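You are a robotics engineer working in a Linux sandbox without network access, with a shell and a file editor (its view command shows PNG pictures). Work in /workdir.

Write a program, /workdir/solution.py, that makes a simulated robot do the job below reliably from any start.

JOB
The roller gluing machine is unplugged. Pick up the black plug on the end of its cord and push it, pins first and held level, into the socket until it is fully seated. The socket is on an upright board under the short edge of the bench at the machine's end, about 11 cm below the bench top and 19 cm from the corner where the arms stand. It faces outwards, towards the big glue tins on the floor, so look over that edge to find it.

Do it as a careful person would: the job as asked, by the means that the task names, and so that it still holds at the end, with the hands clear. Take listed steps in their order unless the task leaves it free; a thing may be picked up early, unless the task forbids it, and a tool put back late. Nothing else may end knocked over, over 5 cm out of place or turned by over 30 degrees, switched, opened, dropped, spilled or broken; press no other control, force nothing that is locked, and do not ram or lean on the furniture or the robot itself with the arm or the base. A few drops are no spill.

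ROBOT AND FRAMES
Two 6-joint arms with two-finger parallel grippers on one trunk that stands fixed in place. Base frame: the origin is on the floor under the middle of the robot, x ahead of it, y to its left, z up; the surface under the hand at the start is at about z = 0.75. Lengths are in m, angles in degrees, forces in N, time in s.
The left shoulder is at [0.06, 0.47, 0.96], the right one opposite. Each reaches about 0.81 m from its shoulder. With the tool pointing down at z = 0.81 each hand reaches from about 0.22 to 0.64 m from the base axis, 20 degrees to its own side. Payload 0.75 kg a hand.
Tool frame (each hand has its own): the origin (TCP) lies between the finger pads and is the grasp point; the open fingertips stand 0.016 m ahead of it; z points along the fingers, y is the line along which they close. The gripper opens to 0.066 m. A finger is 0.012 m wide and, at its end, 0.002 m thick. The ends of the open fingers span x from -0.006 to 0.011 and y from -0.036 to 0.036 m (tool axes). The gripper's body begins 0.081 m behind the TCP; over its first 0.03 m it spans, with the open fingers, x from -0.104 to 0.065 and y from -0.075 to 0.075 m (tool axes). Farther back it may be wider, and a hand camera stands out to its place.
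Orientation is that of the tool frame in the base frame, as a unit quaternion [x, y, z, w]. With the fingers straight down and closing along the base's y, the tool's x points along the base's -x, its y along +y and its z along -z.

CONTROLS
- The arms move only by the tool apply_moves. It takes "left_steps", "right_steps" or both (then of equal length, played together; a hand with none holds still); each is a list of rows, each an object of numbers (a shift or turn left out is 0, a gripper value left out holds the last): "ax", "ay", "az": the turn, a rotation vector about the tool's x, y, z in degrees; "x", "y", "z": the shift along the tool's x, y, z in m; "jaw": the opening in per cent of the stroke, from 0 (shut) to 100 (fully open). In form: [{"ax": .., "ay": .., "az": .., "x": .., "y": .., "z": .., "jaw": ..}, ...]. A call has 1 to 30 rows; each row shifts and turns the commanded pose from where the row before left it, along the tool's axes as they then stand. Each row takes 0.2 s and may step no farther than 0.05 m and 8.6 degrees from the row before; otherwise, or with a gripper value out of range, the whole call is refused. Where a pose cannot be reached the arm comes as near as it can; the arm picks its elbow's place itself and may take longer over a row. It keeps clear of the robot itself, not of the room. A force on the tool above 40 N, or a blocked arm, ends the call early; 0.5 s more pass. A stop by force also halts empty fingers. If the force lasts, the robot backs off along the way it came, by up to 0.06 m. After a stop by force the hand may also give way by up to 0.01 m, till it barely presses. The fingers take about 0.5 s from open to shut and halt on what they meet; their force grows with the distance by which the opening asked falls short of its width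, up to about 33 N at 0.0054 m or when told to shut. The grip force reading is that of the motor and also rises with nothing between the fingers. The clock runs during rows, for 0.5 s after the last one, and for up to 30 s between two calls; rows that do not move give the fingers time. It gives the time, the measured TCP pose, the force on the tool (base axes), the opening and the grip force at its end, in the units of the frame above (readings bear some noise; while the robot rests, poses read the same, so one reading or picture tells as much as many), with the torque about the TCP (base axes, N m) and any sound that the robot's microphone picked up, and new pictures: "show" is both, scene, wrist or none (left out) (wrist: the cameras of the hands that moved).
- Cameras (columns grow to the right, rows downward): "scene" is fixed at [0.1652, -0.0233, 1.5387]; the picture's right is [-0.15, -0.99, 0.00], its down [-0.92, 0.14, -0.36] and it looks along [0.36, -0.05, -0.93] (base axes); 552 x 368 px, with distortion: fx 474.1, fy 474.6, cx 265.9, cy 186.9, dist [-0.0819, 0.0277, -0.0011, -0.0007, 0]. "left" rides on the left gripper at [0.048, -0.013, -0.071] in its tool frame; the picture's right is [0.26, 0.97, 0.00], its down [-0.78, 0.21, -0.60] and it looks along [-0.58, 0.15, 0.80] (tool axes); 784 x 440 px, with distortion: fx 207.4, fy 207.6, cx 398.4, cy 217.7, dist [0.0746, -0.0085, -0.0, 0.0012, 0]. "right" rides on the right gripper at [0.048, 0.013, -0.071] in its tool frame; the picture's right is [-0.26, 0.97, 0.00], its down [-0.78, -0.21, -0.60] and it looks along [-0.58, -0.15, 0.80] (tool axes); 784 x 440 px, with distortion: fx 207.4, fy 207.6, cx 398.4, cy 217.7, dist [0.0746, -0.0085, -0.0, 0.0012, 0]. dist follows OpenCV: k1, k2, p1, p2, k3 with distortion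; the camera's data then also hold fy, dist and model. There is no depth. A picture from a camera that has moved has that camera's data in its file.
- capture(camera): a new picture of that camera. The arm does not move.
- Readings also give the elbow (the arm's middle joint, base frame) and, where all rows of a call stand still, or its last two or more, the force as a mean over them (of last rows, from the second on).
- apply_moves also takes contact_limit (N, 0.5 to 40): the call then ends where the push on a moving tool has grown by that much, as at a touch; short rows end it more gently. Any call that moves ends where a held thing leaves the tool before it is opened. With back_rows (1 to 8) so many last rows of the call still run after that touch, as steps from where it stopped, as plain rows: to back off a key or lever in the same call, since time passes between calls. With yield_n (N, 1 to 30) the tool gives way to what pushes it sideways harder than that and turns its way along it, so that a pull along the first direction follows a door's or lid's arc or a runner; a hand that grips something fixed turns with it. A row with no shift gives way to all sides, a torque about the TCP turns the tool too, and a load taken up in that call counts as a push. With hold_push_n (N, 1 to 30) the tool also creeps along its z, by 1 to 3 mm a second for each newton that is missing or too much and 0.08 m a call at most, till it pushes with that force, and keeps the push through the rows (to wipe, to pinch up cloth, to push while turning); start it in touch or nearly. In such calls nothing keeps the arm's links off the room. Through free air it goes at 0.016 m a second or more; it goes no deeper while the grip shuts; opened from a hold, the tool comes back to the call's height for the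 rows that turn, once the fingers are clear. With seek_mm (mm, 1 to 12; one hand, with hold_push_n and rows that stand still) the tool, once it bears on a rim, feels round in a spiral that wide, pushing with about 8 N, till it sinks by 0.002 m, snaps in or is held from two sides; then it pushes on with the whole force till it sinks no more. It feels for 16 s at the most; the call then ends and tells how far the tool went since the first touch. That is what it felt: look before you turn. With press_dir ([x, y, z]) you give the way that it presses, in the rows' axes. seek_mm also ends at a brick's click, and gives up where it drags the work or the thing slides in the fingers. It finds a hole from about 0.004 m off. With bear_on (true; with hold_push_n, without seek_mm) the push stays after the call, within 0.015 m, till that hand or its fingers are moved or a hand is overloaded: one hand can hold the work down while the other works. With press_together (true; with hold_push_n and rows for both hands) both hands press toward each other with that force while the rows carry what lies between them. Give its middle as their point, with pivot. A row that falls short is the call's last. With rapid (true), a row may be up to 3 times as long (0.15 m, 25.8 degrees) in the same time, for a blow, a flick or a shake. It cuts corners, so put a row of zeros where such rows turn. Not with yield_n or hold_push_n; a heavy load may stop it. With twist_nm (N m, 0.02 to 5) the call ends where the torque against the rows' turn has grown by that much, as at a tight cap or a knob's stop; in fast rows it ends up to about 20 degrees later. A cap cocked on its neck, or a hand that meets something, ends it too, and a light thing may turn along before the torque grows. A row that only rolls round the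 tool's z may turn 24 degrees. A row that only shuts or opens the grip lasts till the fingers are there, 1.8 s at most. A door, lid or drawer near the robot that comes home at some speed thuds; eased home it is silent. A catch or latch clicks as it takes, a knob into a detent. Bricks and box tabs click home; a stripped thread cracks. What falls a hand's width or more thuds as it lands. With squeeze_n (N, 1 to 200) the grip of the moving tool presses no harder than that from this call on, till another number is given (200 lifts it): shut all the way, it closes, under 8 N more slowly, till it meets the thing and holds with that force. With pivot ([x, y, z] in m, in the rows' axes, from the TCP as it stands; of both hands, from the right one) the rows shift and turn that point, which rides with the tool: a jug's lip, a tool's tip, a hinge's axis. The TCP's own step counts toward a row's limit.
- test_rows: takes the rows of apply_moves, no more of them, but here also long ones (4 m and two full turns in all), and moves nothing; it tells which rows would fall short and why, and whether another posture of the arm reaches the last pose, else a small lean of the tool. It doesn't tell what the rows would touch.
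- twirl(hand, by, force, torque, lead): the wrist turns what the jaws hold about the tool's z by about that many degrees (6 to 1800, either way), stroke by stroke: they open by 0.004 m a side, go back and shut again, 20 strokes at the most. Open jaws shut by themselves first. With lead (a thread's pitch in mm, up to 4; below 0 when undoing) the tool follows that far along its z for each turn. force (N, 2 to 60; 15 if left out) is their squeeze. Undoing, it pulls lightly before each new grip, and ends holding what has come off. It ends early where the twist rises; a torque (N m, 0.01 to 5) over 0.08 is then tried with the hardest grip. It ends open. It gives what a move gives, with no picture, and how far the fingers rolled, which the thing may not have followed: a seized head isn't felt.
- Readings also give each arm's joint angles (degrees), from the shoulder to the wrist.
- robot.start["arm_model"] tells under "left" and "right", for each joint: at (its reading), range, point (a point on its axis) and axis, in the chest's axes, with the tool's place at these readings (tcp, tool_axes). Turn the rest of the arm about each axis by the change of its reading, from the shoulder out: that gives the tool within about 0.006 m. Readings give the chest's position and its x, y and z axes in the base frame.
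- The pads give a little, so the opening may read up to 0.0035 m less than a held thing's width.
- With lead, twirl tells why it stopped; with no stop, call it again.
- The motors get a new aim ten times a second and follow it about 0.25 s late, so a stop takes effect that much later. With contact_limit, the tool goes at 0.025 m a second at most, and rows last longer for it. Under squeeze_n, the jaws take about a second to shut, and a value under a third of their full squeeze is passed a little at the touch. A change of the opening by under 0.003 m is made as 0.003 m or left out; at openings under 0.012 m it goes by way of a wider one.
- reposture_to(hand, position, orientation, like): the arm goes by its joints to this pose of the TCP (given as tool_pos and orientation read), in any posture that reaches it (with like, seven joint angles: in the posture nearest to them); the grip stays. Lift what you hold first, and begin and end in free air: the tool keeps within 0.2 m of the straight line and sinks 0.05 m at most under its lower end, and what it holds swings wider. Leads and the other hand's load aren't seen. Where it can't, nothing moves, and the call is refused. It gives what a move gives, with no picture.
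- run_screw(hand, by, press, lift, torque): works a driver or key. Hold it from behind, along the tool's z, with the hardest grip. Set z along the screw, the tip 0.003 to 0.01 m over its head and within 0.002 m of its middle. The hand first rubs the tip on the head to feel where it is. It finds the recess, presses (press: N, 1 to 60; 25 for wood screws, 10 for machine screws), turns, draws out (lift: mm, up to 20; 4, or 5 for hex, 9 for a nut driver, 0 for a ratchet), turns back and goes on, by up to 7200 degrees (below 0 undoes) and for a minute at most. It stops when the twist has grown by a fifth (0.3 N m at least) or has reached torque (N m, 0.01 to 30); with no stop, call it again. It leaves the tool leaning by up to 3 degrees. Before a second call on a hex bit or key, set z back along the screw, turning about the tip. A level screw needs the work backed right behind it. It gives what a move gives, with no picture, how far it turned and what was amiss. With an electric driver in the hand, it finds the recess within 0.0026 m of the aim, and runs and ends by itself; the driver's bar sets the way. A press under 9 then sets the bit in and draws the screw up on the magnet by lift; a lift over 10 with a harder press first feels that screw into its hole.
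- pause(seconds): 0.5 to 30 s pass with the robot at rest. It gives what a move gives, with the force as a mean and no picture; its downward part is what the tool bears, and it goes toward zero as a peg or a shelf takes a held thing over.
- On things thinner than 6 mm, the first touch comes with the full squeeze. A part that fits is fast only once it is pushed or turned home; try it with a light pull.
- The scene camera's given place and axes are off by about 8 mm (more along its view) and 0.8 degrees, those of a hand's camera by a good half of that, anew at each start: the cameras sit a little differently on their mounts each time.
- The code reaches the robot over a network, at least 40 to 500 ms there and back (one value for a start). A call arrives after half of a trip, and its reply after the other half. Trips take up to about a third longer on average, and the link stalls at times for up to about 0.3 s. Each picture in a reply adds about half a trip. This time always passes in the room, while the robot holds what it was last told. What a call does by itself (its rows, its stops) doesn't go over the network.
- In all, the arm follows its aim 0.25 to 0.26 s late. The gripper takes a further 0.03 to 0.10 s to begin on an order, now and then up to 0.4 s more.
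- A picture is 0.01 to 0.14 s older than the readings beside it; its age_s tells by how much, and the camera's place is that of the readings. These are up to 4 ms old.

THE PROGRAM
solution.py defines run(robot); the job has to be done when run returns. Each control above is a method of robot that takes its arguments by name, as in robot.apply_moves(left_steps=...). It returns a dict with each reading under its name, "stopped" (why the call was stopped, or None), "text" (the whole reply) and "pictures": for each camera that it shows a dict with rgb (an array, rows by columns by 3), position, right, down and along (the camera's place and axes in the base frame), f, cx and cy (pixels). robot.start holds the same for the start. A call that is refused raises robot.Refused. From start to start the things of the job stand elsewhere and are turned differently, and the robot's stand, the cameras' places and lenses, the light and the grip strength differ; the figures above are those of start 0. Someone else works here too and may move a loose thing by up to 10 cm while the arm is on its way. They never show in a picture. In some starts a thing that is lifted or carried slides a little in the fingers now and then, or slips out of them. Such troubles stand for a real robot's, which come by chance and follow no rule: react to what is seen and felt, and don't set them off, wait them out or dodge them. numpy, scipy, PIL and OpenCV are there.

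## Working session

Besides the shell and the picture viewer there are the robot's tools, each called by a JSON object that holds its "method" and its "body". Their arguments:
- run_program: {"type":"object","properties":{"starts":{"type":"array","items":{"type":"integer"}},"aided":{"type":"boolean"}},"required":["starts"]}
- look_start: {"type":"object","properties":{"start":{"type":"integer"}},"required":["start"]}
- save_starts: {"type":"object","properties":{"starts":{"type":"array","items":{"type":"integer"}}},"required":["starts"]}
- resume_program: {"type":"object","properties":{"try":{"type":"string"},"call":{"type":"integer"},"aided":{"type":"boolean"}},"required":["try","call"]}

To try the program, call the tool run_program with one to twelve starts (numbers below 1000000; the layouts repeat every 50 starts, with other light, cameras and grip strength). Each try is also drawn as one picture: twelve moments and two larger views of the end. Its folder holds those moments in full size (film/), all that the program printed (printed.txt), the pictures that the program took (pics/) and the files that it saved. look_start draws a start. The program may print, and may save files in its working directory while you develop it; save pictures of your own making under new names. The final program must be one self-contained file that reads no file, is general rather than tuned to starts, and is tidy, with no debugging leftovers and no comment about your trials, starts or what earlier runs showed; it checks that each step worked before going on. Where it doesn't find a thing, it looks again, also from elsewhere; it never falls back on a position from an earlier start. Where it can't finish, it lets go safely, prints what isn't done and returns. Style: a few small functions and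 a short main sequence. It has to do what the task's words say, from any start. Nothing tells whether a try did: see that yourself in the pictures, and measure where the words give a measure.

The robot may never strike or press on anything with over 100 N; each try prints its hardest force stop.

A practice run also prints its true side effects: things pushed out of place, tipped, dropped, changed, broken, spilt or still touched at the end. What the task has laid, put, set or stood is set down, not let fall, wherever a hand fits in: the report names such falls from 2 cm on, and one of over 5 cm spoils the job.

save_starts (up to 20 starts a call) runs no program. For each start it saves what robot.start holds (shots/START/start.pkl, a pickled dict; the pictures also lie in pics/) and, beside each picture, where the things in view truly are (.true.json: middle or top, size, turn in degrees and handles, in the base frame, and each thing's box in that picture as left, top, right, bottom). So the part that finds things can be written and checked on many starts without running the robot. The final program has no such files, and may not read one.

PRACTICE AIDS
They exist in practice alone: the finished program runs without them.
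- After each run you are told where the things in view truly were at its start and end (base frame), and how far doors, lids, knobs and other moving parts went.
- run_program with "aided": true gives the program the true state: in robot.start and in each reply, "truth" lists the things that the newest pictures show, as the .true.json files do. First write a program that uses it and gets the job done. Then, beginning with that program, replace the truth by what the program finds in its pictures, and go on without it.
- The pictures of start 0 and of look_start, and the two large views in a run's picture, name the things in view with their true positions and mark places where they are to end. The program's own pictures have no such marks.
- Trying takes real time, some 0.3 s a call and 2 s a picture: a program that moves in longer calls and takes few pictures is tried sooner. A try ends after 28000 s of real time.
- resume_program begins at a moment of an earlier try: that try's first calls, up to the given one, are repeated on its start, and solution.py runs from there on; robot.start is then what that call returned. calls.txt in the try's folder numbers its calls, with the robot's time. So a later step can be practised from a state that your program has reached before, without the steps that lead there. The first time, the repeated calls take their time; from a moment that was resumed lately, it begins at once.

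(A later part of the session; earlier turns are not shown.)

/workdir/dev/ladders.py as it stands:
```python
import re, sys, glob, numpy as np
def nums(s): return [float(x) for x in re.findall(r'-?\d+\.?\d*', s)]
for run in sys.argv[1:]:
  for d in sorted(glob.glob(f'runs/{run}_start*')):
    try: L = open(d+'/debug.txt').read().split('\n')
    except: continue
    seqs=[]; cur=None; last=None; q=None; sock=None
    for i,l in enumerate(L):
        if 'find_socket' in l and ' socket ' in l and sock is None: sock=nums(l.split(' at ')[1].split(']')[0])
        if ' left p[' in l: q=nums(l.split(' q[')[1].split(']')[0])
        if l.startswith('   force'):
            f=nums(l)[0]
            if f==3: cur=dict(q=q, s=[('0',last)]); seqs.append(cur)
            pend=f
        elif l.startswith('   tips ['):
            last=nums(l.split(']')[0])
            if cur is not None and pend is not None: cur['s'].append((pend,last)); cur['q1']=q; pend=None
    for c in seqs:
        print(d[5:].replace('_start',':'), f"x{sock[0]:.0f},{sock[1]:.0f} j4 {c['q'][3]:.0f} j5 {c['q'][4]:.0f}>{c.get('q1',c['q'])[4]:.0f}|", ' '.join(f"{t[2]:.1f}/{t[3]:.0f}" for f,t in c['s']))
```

```bash
cd /workdir && python dev/ladders.py 050 051 052 053 054 055 056 057 058 059 061 062 063 064 065 066 067 068 069 070 072 > /tmp/l.txt; wc -l /tmp/l.txt; python - <<'E'
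L=[l.strip() for l in open('/tmp/l.txt')]
print('ended shallow:')
for l in L:
    t=[tuple(map(float,x.split('/'))) for x in l.split('|')[1].split()]
    if min(d for d,_ in t)>-6.5: print('  ',l)
print('at 7 N between -3 and -4:')
for l in L:
    t=[tuple(map(float,x.split('/'))) for x in l.split('|')[1].split()]
    if len(t)>4 and t[3][0]>-4: print('  ',l)
E
```

```text
173 /tmp/l.txt
ended shallow:
   051:153 x481,6 j4 172 j5 19>20| -0.4/-1 -0.2/-1 -0.0/1 -2.5/3
   051:153 x481,6 j4 175 j5 24>24| 0.7/-2 -1.3/-2 -1.7/-1 -2.4/2
   051:153 x481,6 j4 173 j5 30>34| -1.6/-1 -1.7/1 -2.2/1 -2.5/2
   051:153 x481,6 j4 174 j5 28>18| -1.2/-2 -2.6/-2 -3.2/-2 -3.6/-2 -3.6/-2 -3.8/-3 -3.9/-4 -3.9/-4 -4.3/-4 1.7/-2
   053:59 x501,-56 j4 44 j5 3>3| 0.6/-2 -0.1/-2 -2.2/-2 -3.1/-1 -2.6/-4
   053:70 x416,14 j4 38 j5 -12>-11| 1.3/1 1.7/2 1.5/1 2.1/2
   053:70 x416,14 j4 35 j5 -13>-12| 1.0/1 1.0/1 1.7/1 1.6/1
   053:70 x416,14 j4 32 j5 -13>-15| 3.3/1 2.6/2 2.6/4 2.6/4
   055:300 x516,10 j4 59 j5 18>18| -0.6/0 -0.9/1 -1.3/3 -1.3/5
   055:301 x466,7 j4 89 j5 24>25| 3.2/0 -1.4/1 -1.9/1 -2.3/4
   055:301 x466,7 j4 102 j5 29>29| -1.1/0 -1.5/0 -1.7/0 -2.2/1
   055:302 x448,63 j4 133 j5 22>23| -0.2/0 -1.4/0 -1.7/1 -2.0/4
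   055:307 x408,3 j4 131 j5 17>58| -1.6/-0 -2.4/1 -3.9/4 -4.9/8 -4.4/8 -4.5/7 -4.8/7 -4.9/8 -5.1/6 -4.9/1 -4.2/2 3.9/5
   055:307 x408,3 j4 140 j5 64>63| 3.4/4 2.0/4 -0.5/4 -1.7/7
   055:307 x408,3 j4 142 j5 64>64| 3.6/7 2.3/7 0.1/7 -0.7/10
   055:307 x408,3 j4 150 j5 66>66| 4.1/12 1.3/11 0.8/14 0.4/17
   055:307 x408,3 j4 126 j5 17>62| -1.8/-1 -2.4/-0 -3.3/4 -4.3/9 -3.8/10 -3.5/13 -3.2/15 -3.2/15 -2.9/16
   055:311 x422,-47 j4 110 j5 13>17| -0.8/-0 -1.6/2 -1.5/6 -1.1/10
   055:311 x422,-47 j4 134 j5 37>44| -0.7/0 -1.9/3 -2.1/5 -0.9/10
   055:312 x416,10 j4 115 j5 13>61| -0.7/0 -1.4/0 -3.2/3 -3.7/6 -3.9/9 -3.5/12 -3.8/11 -4.4/10 -4.4/10 -3.4/2 0.6/2
   055:312 x416,10 j4 125 j5 61>61| -1.0/4 -2.2/5 -2.6/7 -4.0/10 -4.6/11 -4.5/11 -4.4/12 -4.3/12 -4.5/13 4.7/10
   055:312 x416,10 j4 135 j5 62>61| 1.0/8 -0.4/8 -1.9/9 -3.5/10 -3.5/11 -3.7/13 -3.8/14 -3.8/16 -3.7/19 6.9/15
   056:307 x409,4 j4 129 j5 18>21| -1.3/-0 -1.6/0 -2.6/4 -3.8/8 -3.7/9 3.2/10
   057:321 x492,-37 j4 69 j5 13>13| -0.1/-0 -0.7/0 -0.6/1 -2.2/2
   057:321 x492,-37 j4 78 j5 15>15| -1.4/0 -1.7/0 -1.8/1 -2.1/2
   059:312 x415,8 j4 133 j5 16>18| -0.4/0 -0.4/0 -0.9/2 -2.6/10
   059:312 x415,8 j4 141 j5 41>43| -0.2/-0 -0.2/0 -0.3/1 -2.3/9
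   059:314 x472,5 j4 95 j5 15>16| 0.2/-0 0.2/2 0.7/10
   059:314 x472,5 j4 124 j5 32>34| 0.3/0 0.4/1 0.5/2 -2.3/8
   059:329 x553,-34 j4 51 j5 4>3| 0.2/1 0.2/2 0.1/4 0.3/7
   059:329 x553,-34 j4 -4 j5 -22>-20| 1.2/4 -0.9/7 -1.6/10
   062:409 x502,-57 j4 72 j5 19>27| -1.7/0 -2.7/2 -3.6/4 -3.5/5 -3.4/5 -3.3/6 -3.2/7 -3.2/7 -3.2/7 2.6/9
   062:409 x502,-57 j4 106 j5 31>31| 0.7/7 0.0/18
   064:409 x503,-57 j4 115 j5 12>12| -1.1/0 -1.1/0 -1.4/1 -2.2/1
   064:409 x503,-57 j4 75 j5 18>24| -0.9/-1 -1.1/-1 -3.3/-0 -5.1/2 -5.7/3 -5.6/4 -5.6/4 -5.7/4 -5.6/4 -5.5/4 -4.9/4 6.4/5
   064:409 x503,-57 j4 82 j5 26>26| -1.1/3 -0.9/10
   064:409 x503,-57 j4 114 j5 30>30| 2.1/7 -0.2/10
   065:306 x486,8 j4 91 j5 16>18| 0.1/-0 -1.0/-0 -1.0/4 0.1/16
   065:323 x486,7 j4 112 j5 12>12| -1.4/-0 -1.4/-0 -1.3/0 -1.6/0
   066:309 x502,-56 j4 83 j5 8>7| -0.6/-0 -0.3/-1 -0.4/-0 -0.5/-0
   067:409 x502,-58 j4 74 j5 14>14| 2.5/-0 0.7/-0 0.3/0 0.4/3
   067:409 x502,-58 j4 86 j5 19>19| 4.4/2 0.2/1 0.6/9
   067:409 x502,-58 j4 124 j5 25>26| 4.1/5 1.0/6 0.8/14
   067:409 x502,-58 j4 -54 j5 -10>-10| -0.2/-0 -0.7/0 -1.4/0 -1.7/1
   067:409 x502,-58 j4 -97 j5 -13>-19| -0.5/-0 -0.4/-0 -2.5/0 -4.7/2 -4.8/3 -4.8/3 -4.9/3 -5.0/3 -5.1/3 -4.6/3 3.6/4
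   067:409 x502,-58 j4 -102 j5 -23>-23| 1.4/4 -0.7/7 -0.7/16
   067:409 x502,-58 j4 -66 j5 -27>-27| 1.5/7 -0.1/11
   068:359 x502,-57 j4 85 j5 9>10| 3.4/-2 2.8/-2 2.6/-1 0.3/-1
   068:359 x502,-57 j4 10 j5 18>18| 0.0/-2 0.3/-2 0.1/-0 -0.0/1
   068:359 x502,-57 j4 -6 j5 18>19| -0.9/-0 -1.0/-0 -2.6/-1 -3.4/-0 -3.4/-0 -3.4/-0 -3.5/-0 -3.5/-0 -4.2/-0 3.1/-0
   068:359 x502,-57 j4 -4 j5 19>19| -0.6/-1 -0.5/-1 -1.0/-1 -2.8/0
   068:359 x502,-57 j4 -10 j5 22>21| 2.1/-3 1.2/-3 1.0/-3 -1.4/-2
   070:600 x516,10 j4 64 j5 15>15| -0.8/-0 -1.4/-0 -1.5/1 -2.1/1
at 7 N between -3 and -4:
   051:153 x481,6 j4 174 j5 28>18| -1.2/-2 -2.6/-2 -3.2/-2 -3.6/-2 -3.6/-2 -3.8/-3 -3.9/-4 -3.9/-4 -4.3/-4 1.7/-2
   053:59 x501,-56 j4 44 j5 3>3| 0.6/-2 -0.1/-2 -2.2/-2 -3.1/-1 -2.6/-4
   054:120 x418,14 j4 121 j5 14>32| -0.0/1 -0.1/2 -2.8/5 -3.4/7 -4.0/6 -6.4/3 -9.5/-1
   055:301 x466,7 j4 103 j5 30>26| 0.9/-0 -1.7/0 -3.1/1 -3.5/0 -5.5/-1 -6.0/-1 -7.1/-2 -7.7/-2 -8.1/-2
   055:312 x416,10 j4 115 j5 13>61| -0.7/0 -1.4/0 -3.2/3 -3.7/6 -3.9/9 -3.5/12 -3.8/11 -4.4/10 -4.4/10 -3.4/2 0.6/2
   055:312 x416,10 j4 135 j5 62>61| 1.0/8 -0.4/8 -1.9/9 -3.5/10 -3.5/11 -3.7/13 -3.8/14 -3.8/16 -3.7/19 6.9/15
   056:306 x486,8 j4 106 j5 24>25| -1.5/0 -2.4/1 -2.6/1 -3.4/3 -5.8/-1 -6.7/-1 -7.9/-0 -9.3/1
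   056:307 x409,4 j4 129 j5 18>21| -1.3/-0 -1.6/0 -2.6/4 -3.8/8 -3.7/9 3.2/10
   057:318 x508,68 j4 -70 j5 -25>-27| -2.0/0 -2.1/-0 -2.8/1 -3.3/2 -6.3/0 -7.8/0 -9.4/0
   057:321 x492,-37 j4 84 j5 17>17| -0.8/0 -2.0/0 -2.4/1 -3.7/2 -6.5/0 -7.9/0 -9.3/0
   058:330 x469,11 j4 95 j5 22>22| -0.5/0 -1.4/0 -2.0/0 -3.6/2 -5.9/-0 -6.8/-0 -7.7/-0 -9.4/-0
   062:409 x502,-57 j4 72 j5 19>27| -1.7/0 -2.7/2 -3.6/4 -3.5/5 -3.4/5 -3.3/6 -3.2/7 -3.2/7 -3.2/7 2.6/9
   063:359 x502,-58 j4 -3 j5 -5>-0| -1.2/-0 -1.6/-1 -2.9/-1 -3.1/-1 -3.2/-2 -3.4/-2 -4.8/-3 -5.9/-2 -6.6/-1
   064:359 x502,-58 j4 -5 j5 2>6| -0.8/-1 -2.7/-0 -3.4/-1 -3.8/-2 -4.1/-2 -5.0/-2 -5.4/-2 -6.4/-2 -9.3/-1
   065:319 x477,1 j4 84 j5 21>23| 0.1/-0 -1.1/0 -2.3/2 -3.8/3 -5.4/1 -7.9/1 -10.0/1
   066:309 x502,-56 j4 67 j5 8>8| -0.7/-0 -1.8/-0 -2.3/1 -3.7/1 -5.4/-1 -6.7/-1 -8.4/-0 -8.8/-0 -9.0/0
   067:359 x501,-58 j4 1 j5 -1>1| 0.7/-0 -0.9/0 -2.7/0 -3.3/-0 -3.5/-1 -4.8/-3 -5.1/-3 -5.5/-2 -8.9/-1
   068:359 x502,-57 j4 -6 j5 18>19| -0.9/-0 -1.0/-0 -2.6/-1 -3.4/-0 -3.4/-0 -3.4/-0 -3.5/-0 -3.5/-0 -4.2/-0 3.1/-0
   070:609 x501,-58 j4 11 j5 4>8| -0.4/-1 -1.1/-0 -2.3/-0 -3.5/-0 -3.9/-2 -4.9/-3 -5.8/-2 -6.2/-2 -6.7/-1
   072:618 x509,68 j4 -60 j5 -30>-32| -1.0/-0 -1.9/-0 -2.6/2 -3.4/4 -6.0/-1 -6.7/-2 -8.5/-2 -11.4/0
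```

```bash
cd /workdir && cat build.sh && wc -l src/*.py && cat src/d_job.py
```

```text
#!/bin/sh
cd /workdir; cat src/a_geometry.py src/b_vision.py src/c_arm.py src/d_job.py > solution.py
if [ "$1" = stress ]; then cat src/y_stress.py >> solution.py; fi
if [ "$1" = final ]; then sed -i '/^ *_p(/d' solution.py; cp solution.py /tmp/sol.py; else cat src/z_debug.py >> solution.py; fi
python -c "import ast;ast.parse(open('solution.py').read())"
  111 src/a_geometry.py
  188 src/b_vision.py
  197 src/c_arm.py
  517 src/d_job.py
    9 src/x_setdown.py
   26 src/x_spots.py
   37 src/y_stress.py
   53 src/z_debug.py
 1138 total


# ---------------------------------------------------------------- finding the socket and the plug

FACING = turn(x=-90)           # the socket faces +y; a plug turned like this has its cord up
HAND_OVER = turn(z=195)        # the plug upright, its cord towards the left hand
ON_BOTH_PINS = [turn(x=tilt) for tilt in (-45, 0, 25, 45)]                     # how the plug may rest on the bench
ON_ONE_PIN = [turn(x=tilt) @ turn(y=way * roll)
              for tilt, roll in ((24, 28), (18, 48), (5, 68), (-32, 35)) for way in (1, -1)]
TAKING, PLUGGING = (44, 50, 74, 75, 44, 110), (38, 33, 95, 46, 20, -61)        # postures of the left arm
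RESTING = np.array([4, -16, 118, 0, 77, 4])
RAISING = np.array([0, -12, 0, 0, 0, 0])
SURVEY = turn(z=45) @ turn(y=160) @ shift(0.03, 0, -0.13)                      # the right tool, looking at the origin


def find_socket(left):
    """Looks back under the bench's edge, from further places if need be."""
    guesses = [shift(x, y, BENCH - 0.11) @ FACING
               for x in np.arange(0.33, 0.64, 0.025) for y in np.arange(-0.12, 0.12, 0.015)]
    for place in ((0.46, 0.13, 0.75), (0.40, 0.14, 0.72), (0.52, 0.14, 0.72), (0.46, 0.19, 0.78)):
        left.go(shift(*place) @ turn(x=-15) @ HAND_OVER @ boot_grip(50, 30), near=TAKING, jaw=100)
        view = left.look(calibrate=True)
        score, socket = best(view.find(SOCKET, at, 0.015, (5, 5, 5)) for at in view.search(SOCKET, guesses, 16, keep=3))
        if score > 0.6:
            return socket
    raise Trouble("the socket was not found")


def bench_corner(socket):
    return socket[:2, 3] - (0.19, 0)


def right_way_round(view, corner, plug):
    """The body looks the same end for end. The boot tells which end is which, and cannot point into the bench."""
    def evidence(at):
        _, tilt, roll = Rotation.from_matrix(at[:3, :3]).as_euler("ZXY", degrees=True)
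        in_bench = tilt + abs(roll) / 4 > 36 and carry(at, BOOT)[:, 1].max() < corner[1] - 0.008
        return boot_showing(view, at) - 0.6 * in_bench

    other = plug @ turn(z=180)
    return other if evidence(other) > evidence(plug) + 0.15 else plug


def plug_on_bench(view, corner, spots, spread, expected=None):
    """The plug in a view of the bench, as expected or resting anyhow at one of the spots; or None."""
    turns = [turn(z=yaw) @ stance for yaw in range(0, 360, 20) for stance in ON_BOTH_PINS + ON_ONE_PIN]
    fits = [view.find(PLUG, shift(*spot), spread, (15, 6, 10), turns) for spot in spots]
    if expected is not None:
        score, plug = view.find(PLUG, expected, 0.025, (8, 8, 8))
        fits.append((score + 0.05, plug))
    score, plug = best((score - ((at[2, 3] - LYING) / 0.06) ** 2, at) for score, at in fits)
    return right_way_round(view, corner, plug) if score > 0.55 else None


def find_plug(robot, left, right, corner):
    """The plug as the right hand sees it, and a test for what stands round it."""
    scene = View(robot.capture(camera="scene")["pictures"]["scene"])
    scene.hidden = scene.cover([carry(arm.tool, HAND) for arm in (left, right)])
    seen = plug_on_bench(scene, corner, dark_spots(scene, corner), 0.008)
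    spots = [shift(*corner + step, LYING) for step in ((0.13, -0.1), (0.05, -0.18), (0.19, -0.03))]
    for spot in spots if seen is None else [seen] + spots:
        right.go(shift(*spot[:3, 3]) @ SURVEY, near=(45, 40, 70, 0, 60, 0), damping=0.01, jaw=100)
        view = right.look(calibrate=True)
        plug = plug_on_bench(view, corner, dark_spots(view, corner), 0.025, seen)
        if plug is not None:
            if spot is seen and np.linalg.norm((plug - seen)[:2, 3]) < 0.05:
                scene.place = shift(*(plug - seen)[:3, 3]) @ scene.place
            return plug, clutter_test(scene, corner, plug[:3, 3])
    raise Trouble("the plug was not found")


def follow(view, shape, guess, spread, name):
    """A thing that should be near the guess; searched for more widely if it is not."""
    found = view.find(shape, guess, spread, (5, 5, 5))
    if found[0] < 0.65:
        turns = [turn(*by) for by in itertools.product((-14, 0, 14), repeat=3) if np.count_nonzero(by) < 3]
        score, at = view.find(shape, guess, spread + 0.008, (8, 8, 8), turns)
        found = best([found, (score - 0.05, at)])
    if found[0] < 0.5:
        raise Trouble(f"the {name} is not where it should be")
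    return found[1]


# ---------------------------------------------------------------- picking the plug up and handing it over

BODY_GRIPS = [*itertools.product((-60, -45, -30, 0, 10, 20, 30, 45, 60, 72), (0, -12, 12, -25, 25)),
              *itertools.product((15, 30), (-70, 70))]


def body_grip(lean, side, flip):
    """The right tool in the plug's frame: across the body, leaning away from the cord, from behind or from a side.
    From far round a side it takes the body's nose, clear of the pins."""
    axes = turn(y=side) @ turn(x=-lean) @ aim((0, 0, -1), (0, flip, 0))
    return shift(y=0.005 if abs(side) < 45 else 0.014) @ axes @ shift(-0.003, 0, -0.007)


def boot_grip(rise, swing):
    """The left tool in the plug's frame: across the cord's boot, slanting towards the body."""
    along = (turn(y=-swing) @ turn(x=rise))[:3, :3] @ (0, 0, -1)
    return shift(0, -0.0235, 0) @ aim(along, (0, 1, 0)) @ shift(-0.008, 0, -0.016)


def usable_boot_grips(left, socket):
    """The best grip first. The farther the socket, the more the hand has to point along the arm;
    pointing more than that takes the wrist towards its stops."""
    grips = []
    for grip, spare in ((boot_grip(50, 30), 3), (boot_grip(46, 35), 3), (boot_grip(43, 42), -np.inf)):
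        joints = left.nearest(socket @ shift(z=0.02), inv(grip), PLUGGING, 0.01)
        if joints[3] % 180 < 140 if grips else left.high[1] - joints[1] > spare:
            grips.append(grip)
    return grips


def choose_meeting(left, socket, grip):
    """Where the plug changes hands: over the bench's end, and well within the left arm's reach."""
    for nearer, yaw in ((0.06, 0), (0.075, 5), (0.09, 10), (0.105, 15)):
        meeting = shift(socket[0, 3] - nearer, socket[1, 3] - 0.10, BENCH + 0.07) @ turn(z=yaw) @ HAND_OVER
        if left.high[1] - left.nearest(meeting, inv(grip), TAKING, 0.01)[1] > 7:
            break
    return meeting


def strain(joints):
    """How hard a posture is on the arm: 0 when it is well within its reach."""
    _, shoulder, elbow, _, wrist, roll = joints
    return np.maximum(0, (shoulder - 67, 45 - elbow, 18 - elbow, 15 - wrist, abs(roll) - 165)) @ (9, 0.6, 3, 3, 3)


def crowding(cluttered, tool):
    """How low the hand's corners and open fingertips hang over the bench and over the things on it."""
    corners, tips = carry(tool, HAND_CORNERS), carry(tool, OPEN_TIPS)
    height, lowest_tip = (corners[:, 2] - BENCH) / MM, (tips[:, 2].min() - BENCH) / MM
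    over_things = 0.5 * cluttered(corners) @ np.maximum(170 - height, 0)
    return over_things + 2 * max(0, 60 - height.min()) + 20 * max(0, 30 - height.min(), 8 - lowest_tip)


def rated_postures(arm, tool, cluttered):
    return [(strain(joints) + crowding(cluttered, tool), joints) for joints in arm.postures(tool)]


def cord_up(plug):
    return plug[2, 1] < -0.4


def destinations(plug, meeting, lean, side, flip):
    """Where a grip can take the plug: a cost, the pose, and whether it changes hands there.
    A grip that leaves the left hand no room only serves to put the plug where a better grip reaches it."""
    if abs(side) > 45:
        return [(0, shift(-0.06, 0, 0.02) @ meeting @ turn(x=-6) @ turn(y=-side / 3), True)]
    tightness = max(0, 20 - lean - side / 4) * (3 if flip > 0 else 1.25)
    if tightness <= 30:
        return [(tightness, meeting @ turn(y=-side / 3), True)]
    nearer = shift(*meeting[:3, 3] + (-0.04, 0.02, -0.02))
    stance = turn(z=-60) @ turn(x=-45) if cord_up(plug) else turn(z=heading(plug, 0) + 10) @ turn(x=12)
    return [(100 + abs(yaw), nearer @ turn(z=yaw) @ stance, False) for yaw in (0, -30, 30)]


def choose_body_grip(right, plug, cluttered, meeting, wound):
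    """The grip, the postures for taking and giving, and whether the plug changes hands. The cord unwinds on the way."""
    choices = []
    for (lean, side), flip in itertools.product(BODY_GRIPS, (1, -1)):
        grip, slant = body_grip(lean, side, flip), 9 * abs(side) ** 0.5 + 0.2 * abs(lean - 25)
        for tightness, goal, changes_hands in destinations(plug, meeting, lean, side, flip):
            unwind = heading(goal, wound) - heading(plug, wound)
            ends = [rated_postures(right, at @ grip, cluttered) for at in (plug, goal)]
            for (taking, take), (giving, give) in itertools.product(*ends):
                winds = abs((give - take) @ (1, 0, 0, 0, 0, -1) - unwind) > 180
                choices.append((slant + tightness + taking + giving + 90 * winds, grip, take, give, changes_hands))
    insist(choices, "the plug is out of reach")
    return min(choices, key=lambda choice: choice[0])[1:]


def hover(right, tool, posture, height):
    """Takes the open hand to a height over this pose; gives the view from there."""
    insist(right.go(shift(z=height) @ tool, near=posture, stride=0.02), "the right hand met something")
    return right.look(calibrate=True)


def carry_low(right, joints):
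    """Takes the plug to these joints, level and low over the bench."""
    height = right.forward(joints)[0][2, 3]
    for step in np.linspace(right.joints, joints, 4)[1:]:
        tool, jac = right.forward(step)
        rise = max(height - tool[2, 3], BENCH + 0.05 - carry(tool, HAND_CORNERS)[:, 2].min())
        step[1] += np.degrees(rise / jac[2, 1])
        insist(right.holds() and right.reach(step, stride=0.02) and right.holds(), "the plug left the right hand")


def pick_up(right, plug, cluttered, corner, meeting, wound):
    """Takes the plug by its body and holds it out. It plans anew if the plug looks otherwise from near."""
    for _ in range(3):
        grip, take, give, changes_hands = choose_body_grip(right, plug, cluttered, meeting, wound)
        _p('grip', _grip(grip), take, give, changes_hands)
        right.reach(take + RAISING)
        view = hover(right, plug @ grip, take, 0.05)
        planned, plug = plug, plug_on_bench(view, corner, [plug[:3, 3]], 0.012, plug)
        insist(plug is not None, "the plug is not where it was")
        if np.linalg.norm(between(planned, plug)[3:]) < 18:
            break
        right.reach(right.joints + RAISING)
    plug = follow(hover(right, plug @ grip, take, 0.02), PLUG, plug, 0.006, "plug")
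    insist(right.go(plug @ grip, within=0.002, stride=0.015), "the right hand met something")
    across = np.abs(grip[:3, 1]) @ np.ptp(BODY, axis=0)
    insist(right.take(inv(grip), 0.022, across + 0.004), "the plug was not gripped")
    insist(right.go(shift(z=0.04) @ right.tool, stride=0.015), "the plug was not lifted")
    carry_low(right, give)
    if not changes_hands:
        right.taken_at = right.joints
        raise Trouble("the plug had to be put within better reach")


def plug_on_offer(view, right, guess, spread):
    """The plug between the right fingers or on the bench, as the left hand sees it."""
    in_front = fingers(right.width + 0.001, 16, -60) if right.holds() else []
    shape = PLUG + [(carry(inv(right.held), part), None) for part in in_front]
    turns = [turn(z=yaw) @ turn(x=tilt) for yaw in (-7, 0, 7) for tilt in (-16, -8, 0, 8, 16)]
    score, plug = view.find(shape, guess, spread, (6, 6, 6), turns)
    return plug if score > 0.65 else follow(view, shape, guess, spread + 0.01, "plug")


def check_hold(left, grip, degrees):
    """Sees how the plug sits in the left hand, which has to be within so many degrees of the grip."""
    insist(left.holds(), "the plug left the left hand")
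    left.held = inv(left.tool) @ follow(left.look(), PLUG, left.tool @ left.held, 0.006, "plug")
    _p('   held', between(inv(grip), left.held) * (1e3, 1e3, 1e3, 1, 1, 1))
    insist(np.linalg.norm(between(inv(grip), left.held)[3:]) < degrees, "the plug sits askew in the left hand")


def take_boot(left, right, plug, grip, posture):
    """The left hand closes in on the plug, picture by picture, and takes it by the boot.
    The fingers come narrow and from above, so that their tips do not catch a cord that curls sideways."""
    for back, spread, jaw in ((0.08, 0.05, 100), (0.045, 0.012, 38), (0.02, 0.006, 38)):
        done = left.go(plug @ grip @ shift(0.007, 0, -back), near=posture, damping=0.01, stride=back / 2, jaw=jaw)
        insist(done, "the left hand met something")
        plug = plug_on_offer(left.look(calibrate=back > 0.05), right, plug, spread)
    for _ in range(4):
        insist(left.go(plug @ grip, within=0.001, stride=0.01), "the left hand met something")
        plug = plug_on_offer(left.look(), right, plug, 0.004)
        _p('   boot', between(plug @ grip, left.tool) * (1e3, 1e3, 1e3, 1, 1, 1))
        if np.linalg.norm(between(plug @ grip, left.tool)[:3]) < 0.0025:
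            break
    insist(left.take(inv(left.tool) @ plug, 0.008, 0.012), "the boot was not gripped")


def direct_grip(left, plug, cluttered, grips):
    """If the plug's boot points up within the left hand's easy reach, a grip and a posture for it; else None."""
    for grip in grips if cord_up(plug) else ():
        for cost, posture in rated_postures(left, plug @ grip, cluttered):
            if cost < 40 and posture[2] > 42:
                return grip, posture
    return None


def fetch(left, right, plug, cluttered, corner, meeting, wound, grips):
    """Gets the plug into the left hand, as a rule by way of the right one; gives the grip."""
    direct = direct_grip(left, plug, cluttered, grips)
    grip, posture = direct or (grips[0], TAKING)
    _p('DIRECT', direct and direct[1])
    if direct:
        for arm, joints in ((right, RESTING), (left, left.joints + RAISING), (left, posture + RAISING)):
            insist(arm.reach(joints), "a hand met something")
        take_boot(left, right, plug, grip, posture)
    else:
        pick_up(right, plug, cluttered, corner, meeting, wound)
        take_boot(left, right, right.tool @ right.held, grip, posture)
        right.grip(100)
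        right.go(right.tool @ shift(z=-0.06))
        right.reach(RESTING)
    check_hold(left, grip, 15)
    return grip


def set_down(arm, corner):
    """Lowers the held plug on to the bench, clear of its edges and turned as it was taken:
    turned otherwise, its cord would twist it over."""
    plug = arm.forward(arm.taken_at)[0] @ arm.first_held
    x, y = corner + (0.07, -0.05) - plug[:2, 3]
    plug = shift(max(x, 0), min(y, 0), BENCH - carry(plug, np.vstack([BODY] + PINS))[:, 2].min()) @ plug
    if np.abs(arm.joints - arm.taken_at).max() > 3 or max(x, -y) > 0:
        arm.reach(arm.taken_at + RAISING / 2, stride=0.02)
    arm.go(shift(z=-0.003) @ plug, arm.held, stride=0.01)


def clear_hands(left, right, socket):
    """Puts a held plug back on the bench, and takes both hands up and away, open."""
    if left.tool[2, 3] < BENCH:
        left.go(shift(y=0.05) @ left.tool, damping=0.5, stride=0.01)
        left.go(shift(z=0.16) @ left.tool, stride=0.02)
    for arm, jaw in ((left, 45), (right, 100)):
        if arm.holds():
            set_down(arm, bench_corner(socket))
        arm.grip(jaw)
        arm.go(arm.tool @ shift(z=-0.05), damping=0.5, stride=0.015)
        arm.reach(arm.joints + RAISING)
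        arm.reach(RESTING)


# ---------------------------------------------------------------- plugging in

ENTRIES = np.array([(-0.2, 0), (-0.2, -0.6), (0.5, 0), (-0.9, 0), (-0.2, 0.8)]) * MM        # aims at the holes
CLOSE_FIT = (2, 2, 1.5, 1.5, 1, 1)        # pixels within which edges count, round by round, when the guess is good


def plug_in_fingers(view, left):
    """The plug held by its boot. Between flat pads it swings two ways but hardly slides, unless the picture says so."""
    guess, pads = left.tool @ left.held, GRIPPED @ aim((0, 1, 0), left.held[1, :3])
    shape = [(carry(inv(pads), part), weight) for part, weight in PLUG]
    score, at = view.fit(shape, guess @ pads, guess @ pads, (0.0002, 0.0005, 0.0005, 2, 0.5, 3), CLOSE_FIT)
    _p('   pads', round(score, 2), between(guess @ pads, at) * (1e3, 1e3, 1e3, 1, 1, 1))
    slid_score, slid = view.find(PLUG, guess, 0.004, (5, 5, 5))
    score, plug = best([(score, at @ inv(pads)), (slid_score - 0.07, slid)])
    return plug if score > 0.55 else follow(view, PLUG, guess, 0.004, "plug")


def track(view, socket):
    """The socket with its holes hidden. Its rim alone tells its pose poorly, so it is held to the last sight."""
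    score, at = view.fit(SOCKET, socket, socket, [0.001] * 3 + [0.3] * 3, CLOSE_FIT)
    _p('   track', round(score, 2), between(socket, at) * (1e3, 1e3, 1e3, 1, 1, 1))
    return at if score > 0.6 else follow(view, SOCKET, socket, 0.004, "socket")


def sight(left, socket, spread=None):
    """Sees the held plug and the socket in one picture; gives the socket and the pin tips' shift and turn from it."""
    insist(left.holds(), "the plug left the left hand")
    view = left.look()
    plug = plug_in_fingers(view, left)
    left.held = inv(left.tool) @ plug
    view.hidden |= view.cover([carry(plug, part) for part in [BODY, BOOT] + PINS], 3)
    socket = follow(view, SOCKET, socket, spread, "socket") if spread else track(view, socket)
    _p('   tips', between(socket, plug @ PIN_TIPS) * (1e3, 1e3, 1e3, 1, 1, 1), _depth())
    return socket, between(socket, plug @ PIN_TIPS)


def least_yaw(left):
    """The plug may have rolled between the pads.
    Turned less than this about its cord, it would take the hand into the bench's edge."""
    along = left.held[2, :3]
    return np.degrees(np.arctan2(along[0], -along[2])) - 45


def line_up(left, socket, miss, entry):
    """Steers the pin tips to the mouths of the holes, picture by picture; gives the last sight."""
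    for _ in range(10):
        yaw = max(0, least_yaw(left))
        gap, lined_up = miss[2], np.hypot(*miss[:2] - entry) < 0.002 and np.linalg.norm(miss[3:] - (0, yaw, 0)) < 6
        if gap < (0.0008 if lined_up else -0.003):
            break
        goal = shift(*entry, -0.0015 if lined_up and gap < 0.003 else max(0.6 * gap - 0.001, 0.001)) @ turn(y=yaw)
        left.go(socket @ goal, left.held @ PIN_TIPS, damping=0.1 if gap > 0.008 else 0.5, stride=0.01)
        socket, miss = sight(left, socket)
    return socket, miss


def urge(left, socket, miss, entry, force):
    """Pushes the pins in, or draws them out, and gives a new sight. Once the holes' mouths guide them, the plug rolls
    between the pads, and the hand keeps the boot behind them. Past the mouths it pushes along the line down to them,
    the steeper the more the plug noses down."""
    past_mouths, pitch = miss[2] < -0.003, np.clip(miss[3], 0, 6)
    tips = shift(*miss[:2] if past_mouths else entry, miss[2])
    if miss[2] > -0.0012:
        goal, held = tips @ turn(y=max(0, least_yaw(left))), PIN_TIPS
        way = socket[:3, :3] @ (0, 0, -1)
    else:
        goal = tips @ inv(PIN_TIPS) @ GRIPPED
        held = GRIPPED @ turn(x=-miss[3] * (force < 0), y=-max(miss[4], least_yaw(left)))
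        way = (socket @ turn(y=miss[4]))[:3, :3] @ (0, 0.7 + 0.11 * pitch if past_mouths else 0.2 * pitch, -1)
    left.press(socket @ goal, left.held @ held, force * way)
    _p('   force', force)
    return sight(left, socket)


def slide_in(left, socket, miss, entry):
    """Pushes ever harder while the plug stays about level, and draws back if that fails;
    gives the socket, and whether the pins now bear the plug."""
    for force in (3, 5, 7, 9, 11, 13, 15, 18):
        if miss[2] > -0.009 and (force <= 7 or miss[2] < -0.003) and miss[3] < 7.5:
            socket, miss = urge(left, socket, miss, entry, force)
    for force in (-3, -6, -9, -12) if miss[2] > -0.0065 else ():
        if miss[2] < -0.003:
            socket, miss = urge(left, socket, miss, entry, force)
    return socket, miss[2] < -0.004


def bring(left, socket, rise, gap):
    """Takes the pin tips to a height over the holes and a distance from the socket's face."""
    goal = shift(0, gap, rise) @ socket @ turn(y=max(0, least_yaw(left)))
    insist(left.go(goal, left.held @ PIN_TIPS, stride=0.012), "the plug was not carried")


def approach(left, socket):
    """Comes from above and afar, so that no joint has to turn back against its friction near the holes; gives the last
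    sight. If the cord lies across the socket, it goes round and down close by the bench's edge, to brush it aside."""
    for _ in range(4):
        for rise, gap, spread in ((0.04, 0.06, 0.03), (0.015, 0.03, 0.01), (0.005, 0.014, 0.01)):
            bring(left, socket, rise, gap)
            socket, miss = sight(left, socket, spread)
            _p('   cord', cord_across(left.last_view, socket))
        if not cord_across(left.last_view, socket):
            insist(np.linalg.norm(miss[3:]) < 12, "the plug cannot be held square to the socket")
            return socket, miss
        for rise, gap in ((0.04, 0.11), (0.2, 0.1), (0.2, 0.015), (0.06, 0.012)):
            bring(left, socket, rise, gap)
    raise Trouble("the cord lies across the socket")


def start_pins(left, socket, grip):
    """Carries the plug down close by the bench's edge, which keeps a loop of cord back, and gets its pins in."""
    past_edge = left.nearest(shift(0, 0.063, 0.16) @ socket, left.held, PLUGGING, 0.01)
    for joints in (left.joints, past_edge):
        insist(left.reach(joints + RAISING / 2, stride=0.02), "the plug was not carried")
    check_hold(left, grip, 22)
    bring(left, socket, 0.06, 0.03)
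    for entry in ENTRIES:
        socket, miss = line_up(left, *approach(left, socket), entry)
        socket, entered = slide_in(left, socket, miss, entry)
        if entered:
            return socket
        left.go(socket @ shift(z=0.015), left.held @ PIN_TIPS, damping=0.5, stride=0.01)
    raise Trouble("the pins did not go into the holes")


def inspect(left, socket):
    """The socket, and how far the back of the plug in it stands off its face. Looks from farther back if need be."""
    for _ in range(3):
        view = left.look()
        fingers_alone = view.hidden
        view.hidden = view.hidden | view.cover([carry(socket, block((-20, 20), (-45, 22), (0, 42), 5))])
        seen = view.find(SOCKET, socket, 0.01, (3, 3, 3))[1]
        view.hidden = fingers_alone
        guesses = [seen @ shift(z=z) for z in np.arange(0.012, 0.03, 0.003)]
        score, plug = best(view.fit(PLUG, at, at, (0.0005, 0.001, 0.003, 2, 2, 2), (2, 1.5, 1, 1)) for at in guesses)
        _p('   tips', round(score, 2), between(seen, plug @ PIN_TIPS) * (1e3, 1e3, 1e3, 1, 1, 1), _depth())
        if score > 0.45:
            return seen, between(seen, plug)[2] + 0.012
        left.go(shift(0, 0.012, 0.005) @ left.tool, damping=0.5)
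    raise Trouble("the plug did not stay in the socket")


def push(left, socket, tip, back):
    """Pushes on the plug's back with shut fingertips, as near its middle as the arm reaches and towards its pins,
    ever harder till it clicks, and backs off open."""
    farthest = left.forward(left.nearest(socket @ shift(z=back), tip, left.joints, 0.2))[0] @ tip
    spot = socket @ shift(*np.clip(between(socket, farthest)[:2], (-0.004, -0.01), 0.004))
    way = unit(carry(socket, (0, 0, -0.008)) - carry(spot, (0, 0, back)))
    _p('   spot', between(socket, spot)[:2] * 1000)
    left.grip(0)
    if left.width > 0.003:
        left.grip(100)
    else:
        left.go(spot @ shift(z=back + 0.003), tip, within=0.002, stride=0.01, damping=0.2)
        for force in (6, 12, 17, 20, 22, 24, 26, 28, 30):
            off = between(spot, left.tool @ tip)
            _p('   finger', force, off * (1e3, 1e3, 1e3, 1, 1, 1))
            if np.hypot(*off[:2]) > 0.01 or not left.press(spot @ shift(z=off[2]), tip, force * way) or left.clicked:
                break
        left.relax()
    left.go(shift(-0.005, 0.025, 0.01) @ left.tool, stride=0.01, damping=0.5)
    left.grip(100)


def fingertips(grip):
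    """The shut fingertips in the tool's frame, with the socket's axes in a push. The hand points as it did in the grip,
    but not too far sideways, and is rolled so that it clears the bench."""
    along = min(grip[:3, 2], boot_grip(42, 38)[:3, 2], key=lambda way: way[0])
    return inv(aim(along, (0, 1, 1)) @ shift(0.002, 0, -0.016))


def press_home(left, socket, tip):
    """Lets go of the boot, which lies too far from the pins' line for a firm push, and pushes the plug's back."""
    left.relax()
    left.grip(45)
    left.go(shift(-0.015, 0.04, 0.015) @ left.tool, stride=0.01, damping=0.5)
    left.go(socket @ shift(0, -0.01, 0.065), tip, damping=0.2, jaw=100)
    socket, back = inspect(left, socket)
    for _ in range(8):
        left.go(socket @ shift(z=0.056), tip, stride=0.01, damping=0.2)
        socket, back = inspect(left, socket)
        push(left, socket, tip, back)
        socket, back = inspect(left, socket)
        if left.clicked and back < 0.028:
            return
    raise Trouble("the plug is in the socket but did not click home")


def fetch_and_start(robot, left, right, socket, grips):
    """Gets the pins into the socket; after a mishap it clears the hands and begins again."""
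    corner, meeting = bench_corner(socket), choose_meeting(left, socket, grips[0])
    wound = 150        # within half a turn of this heading, the plug turns without putting a loop in its cord
    for tries_left in range(8, -1, -1):
        plug, cluttered = find_plug(robot, left, right, corner)
        wound = (heading(plug, wound) + heading(meeting, wound)) / 2
        try:
            grip = fetch(left, right, plug, cluttered, corner, meeting, wound, grips)
            return start_pins(left, socket, grip)
        except Trouble as trouble:
            _p('TROUBLE', trouble)
            if not tries_left:
                raise
            print(f"Once more: {trouble}.")
            clear_hands(left, right, socket)
            socket = find_socket(left)


def run(robot):
    left, right = Arm(robot, "left"), Arm(robot, "right")
    left.other, right.other, socket = right, left, None
    try:
        right.reach(RESTING)
        socket = find_socket(left)
        grips = usable_boot_grips(left, socket)
        socket = fetch_and_start(robot, left, right, socket, grips)
        press_home(left, socket, fingertips(grips[0]))
        left.go(shift(-0.03, 0.06, 0.08) @ left.tool, damping=0.5)
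        print("The plug is seated in the socket.")
    except (Trouble, robot.Refused) as trouble:
        print(f"The plug is not seated: {trouble}.")
        clear_hands(left, right, socket)
```

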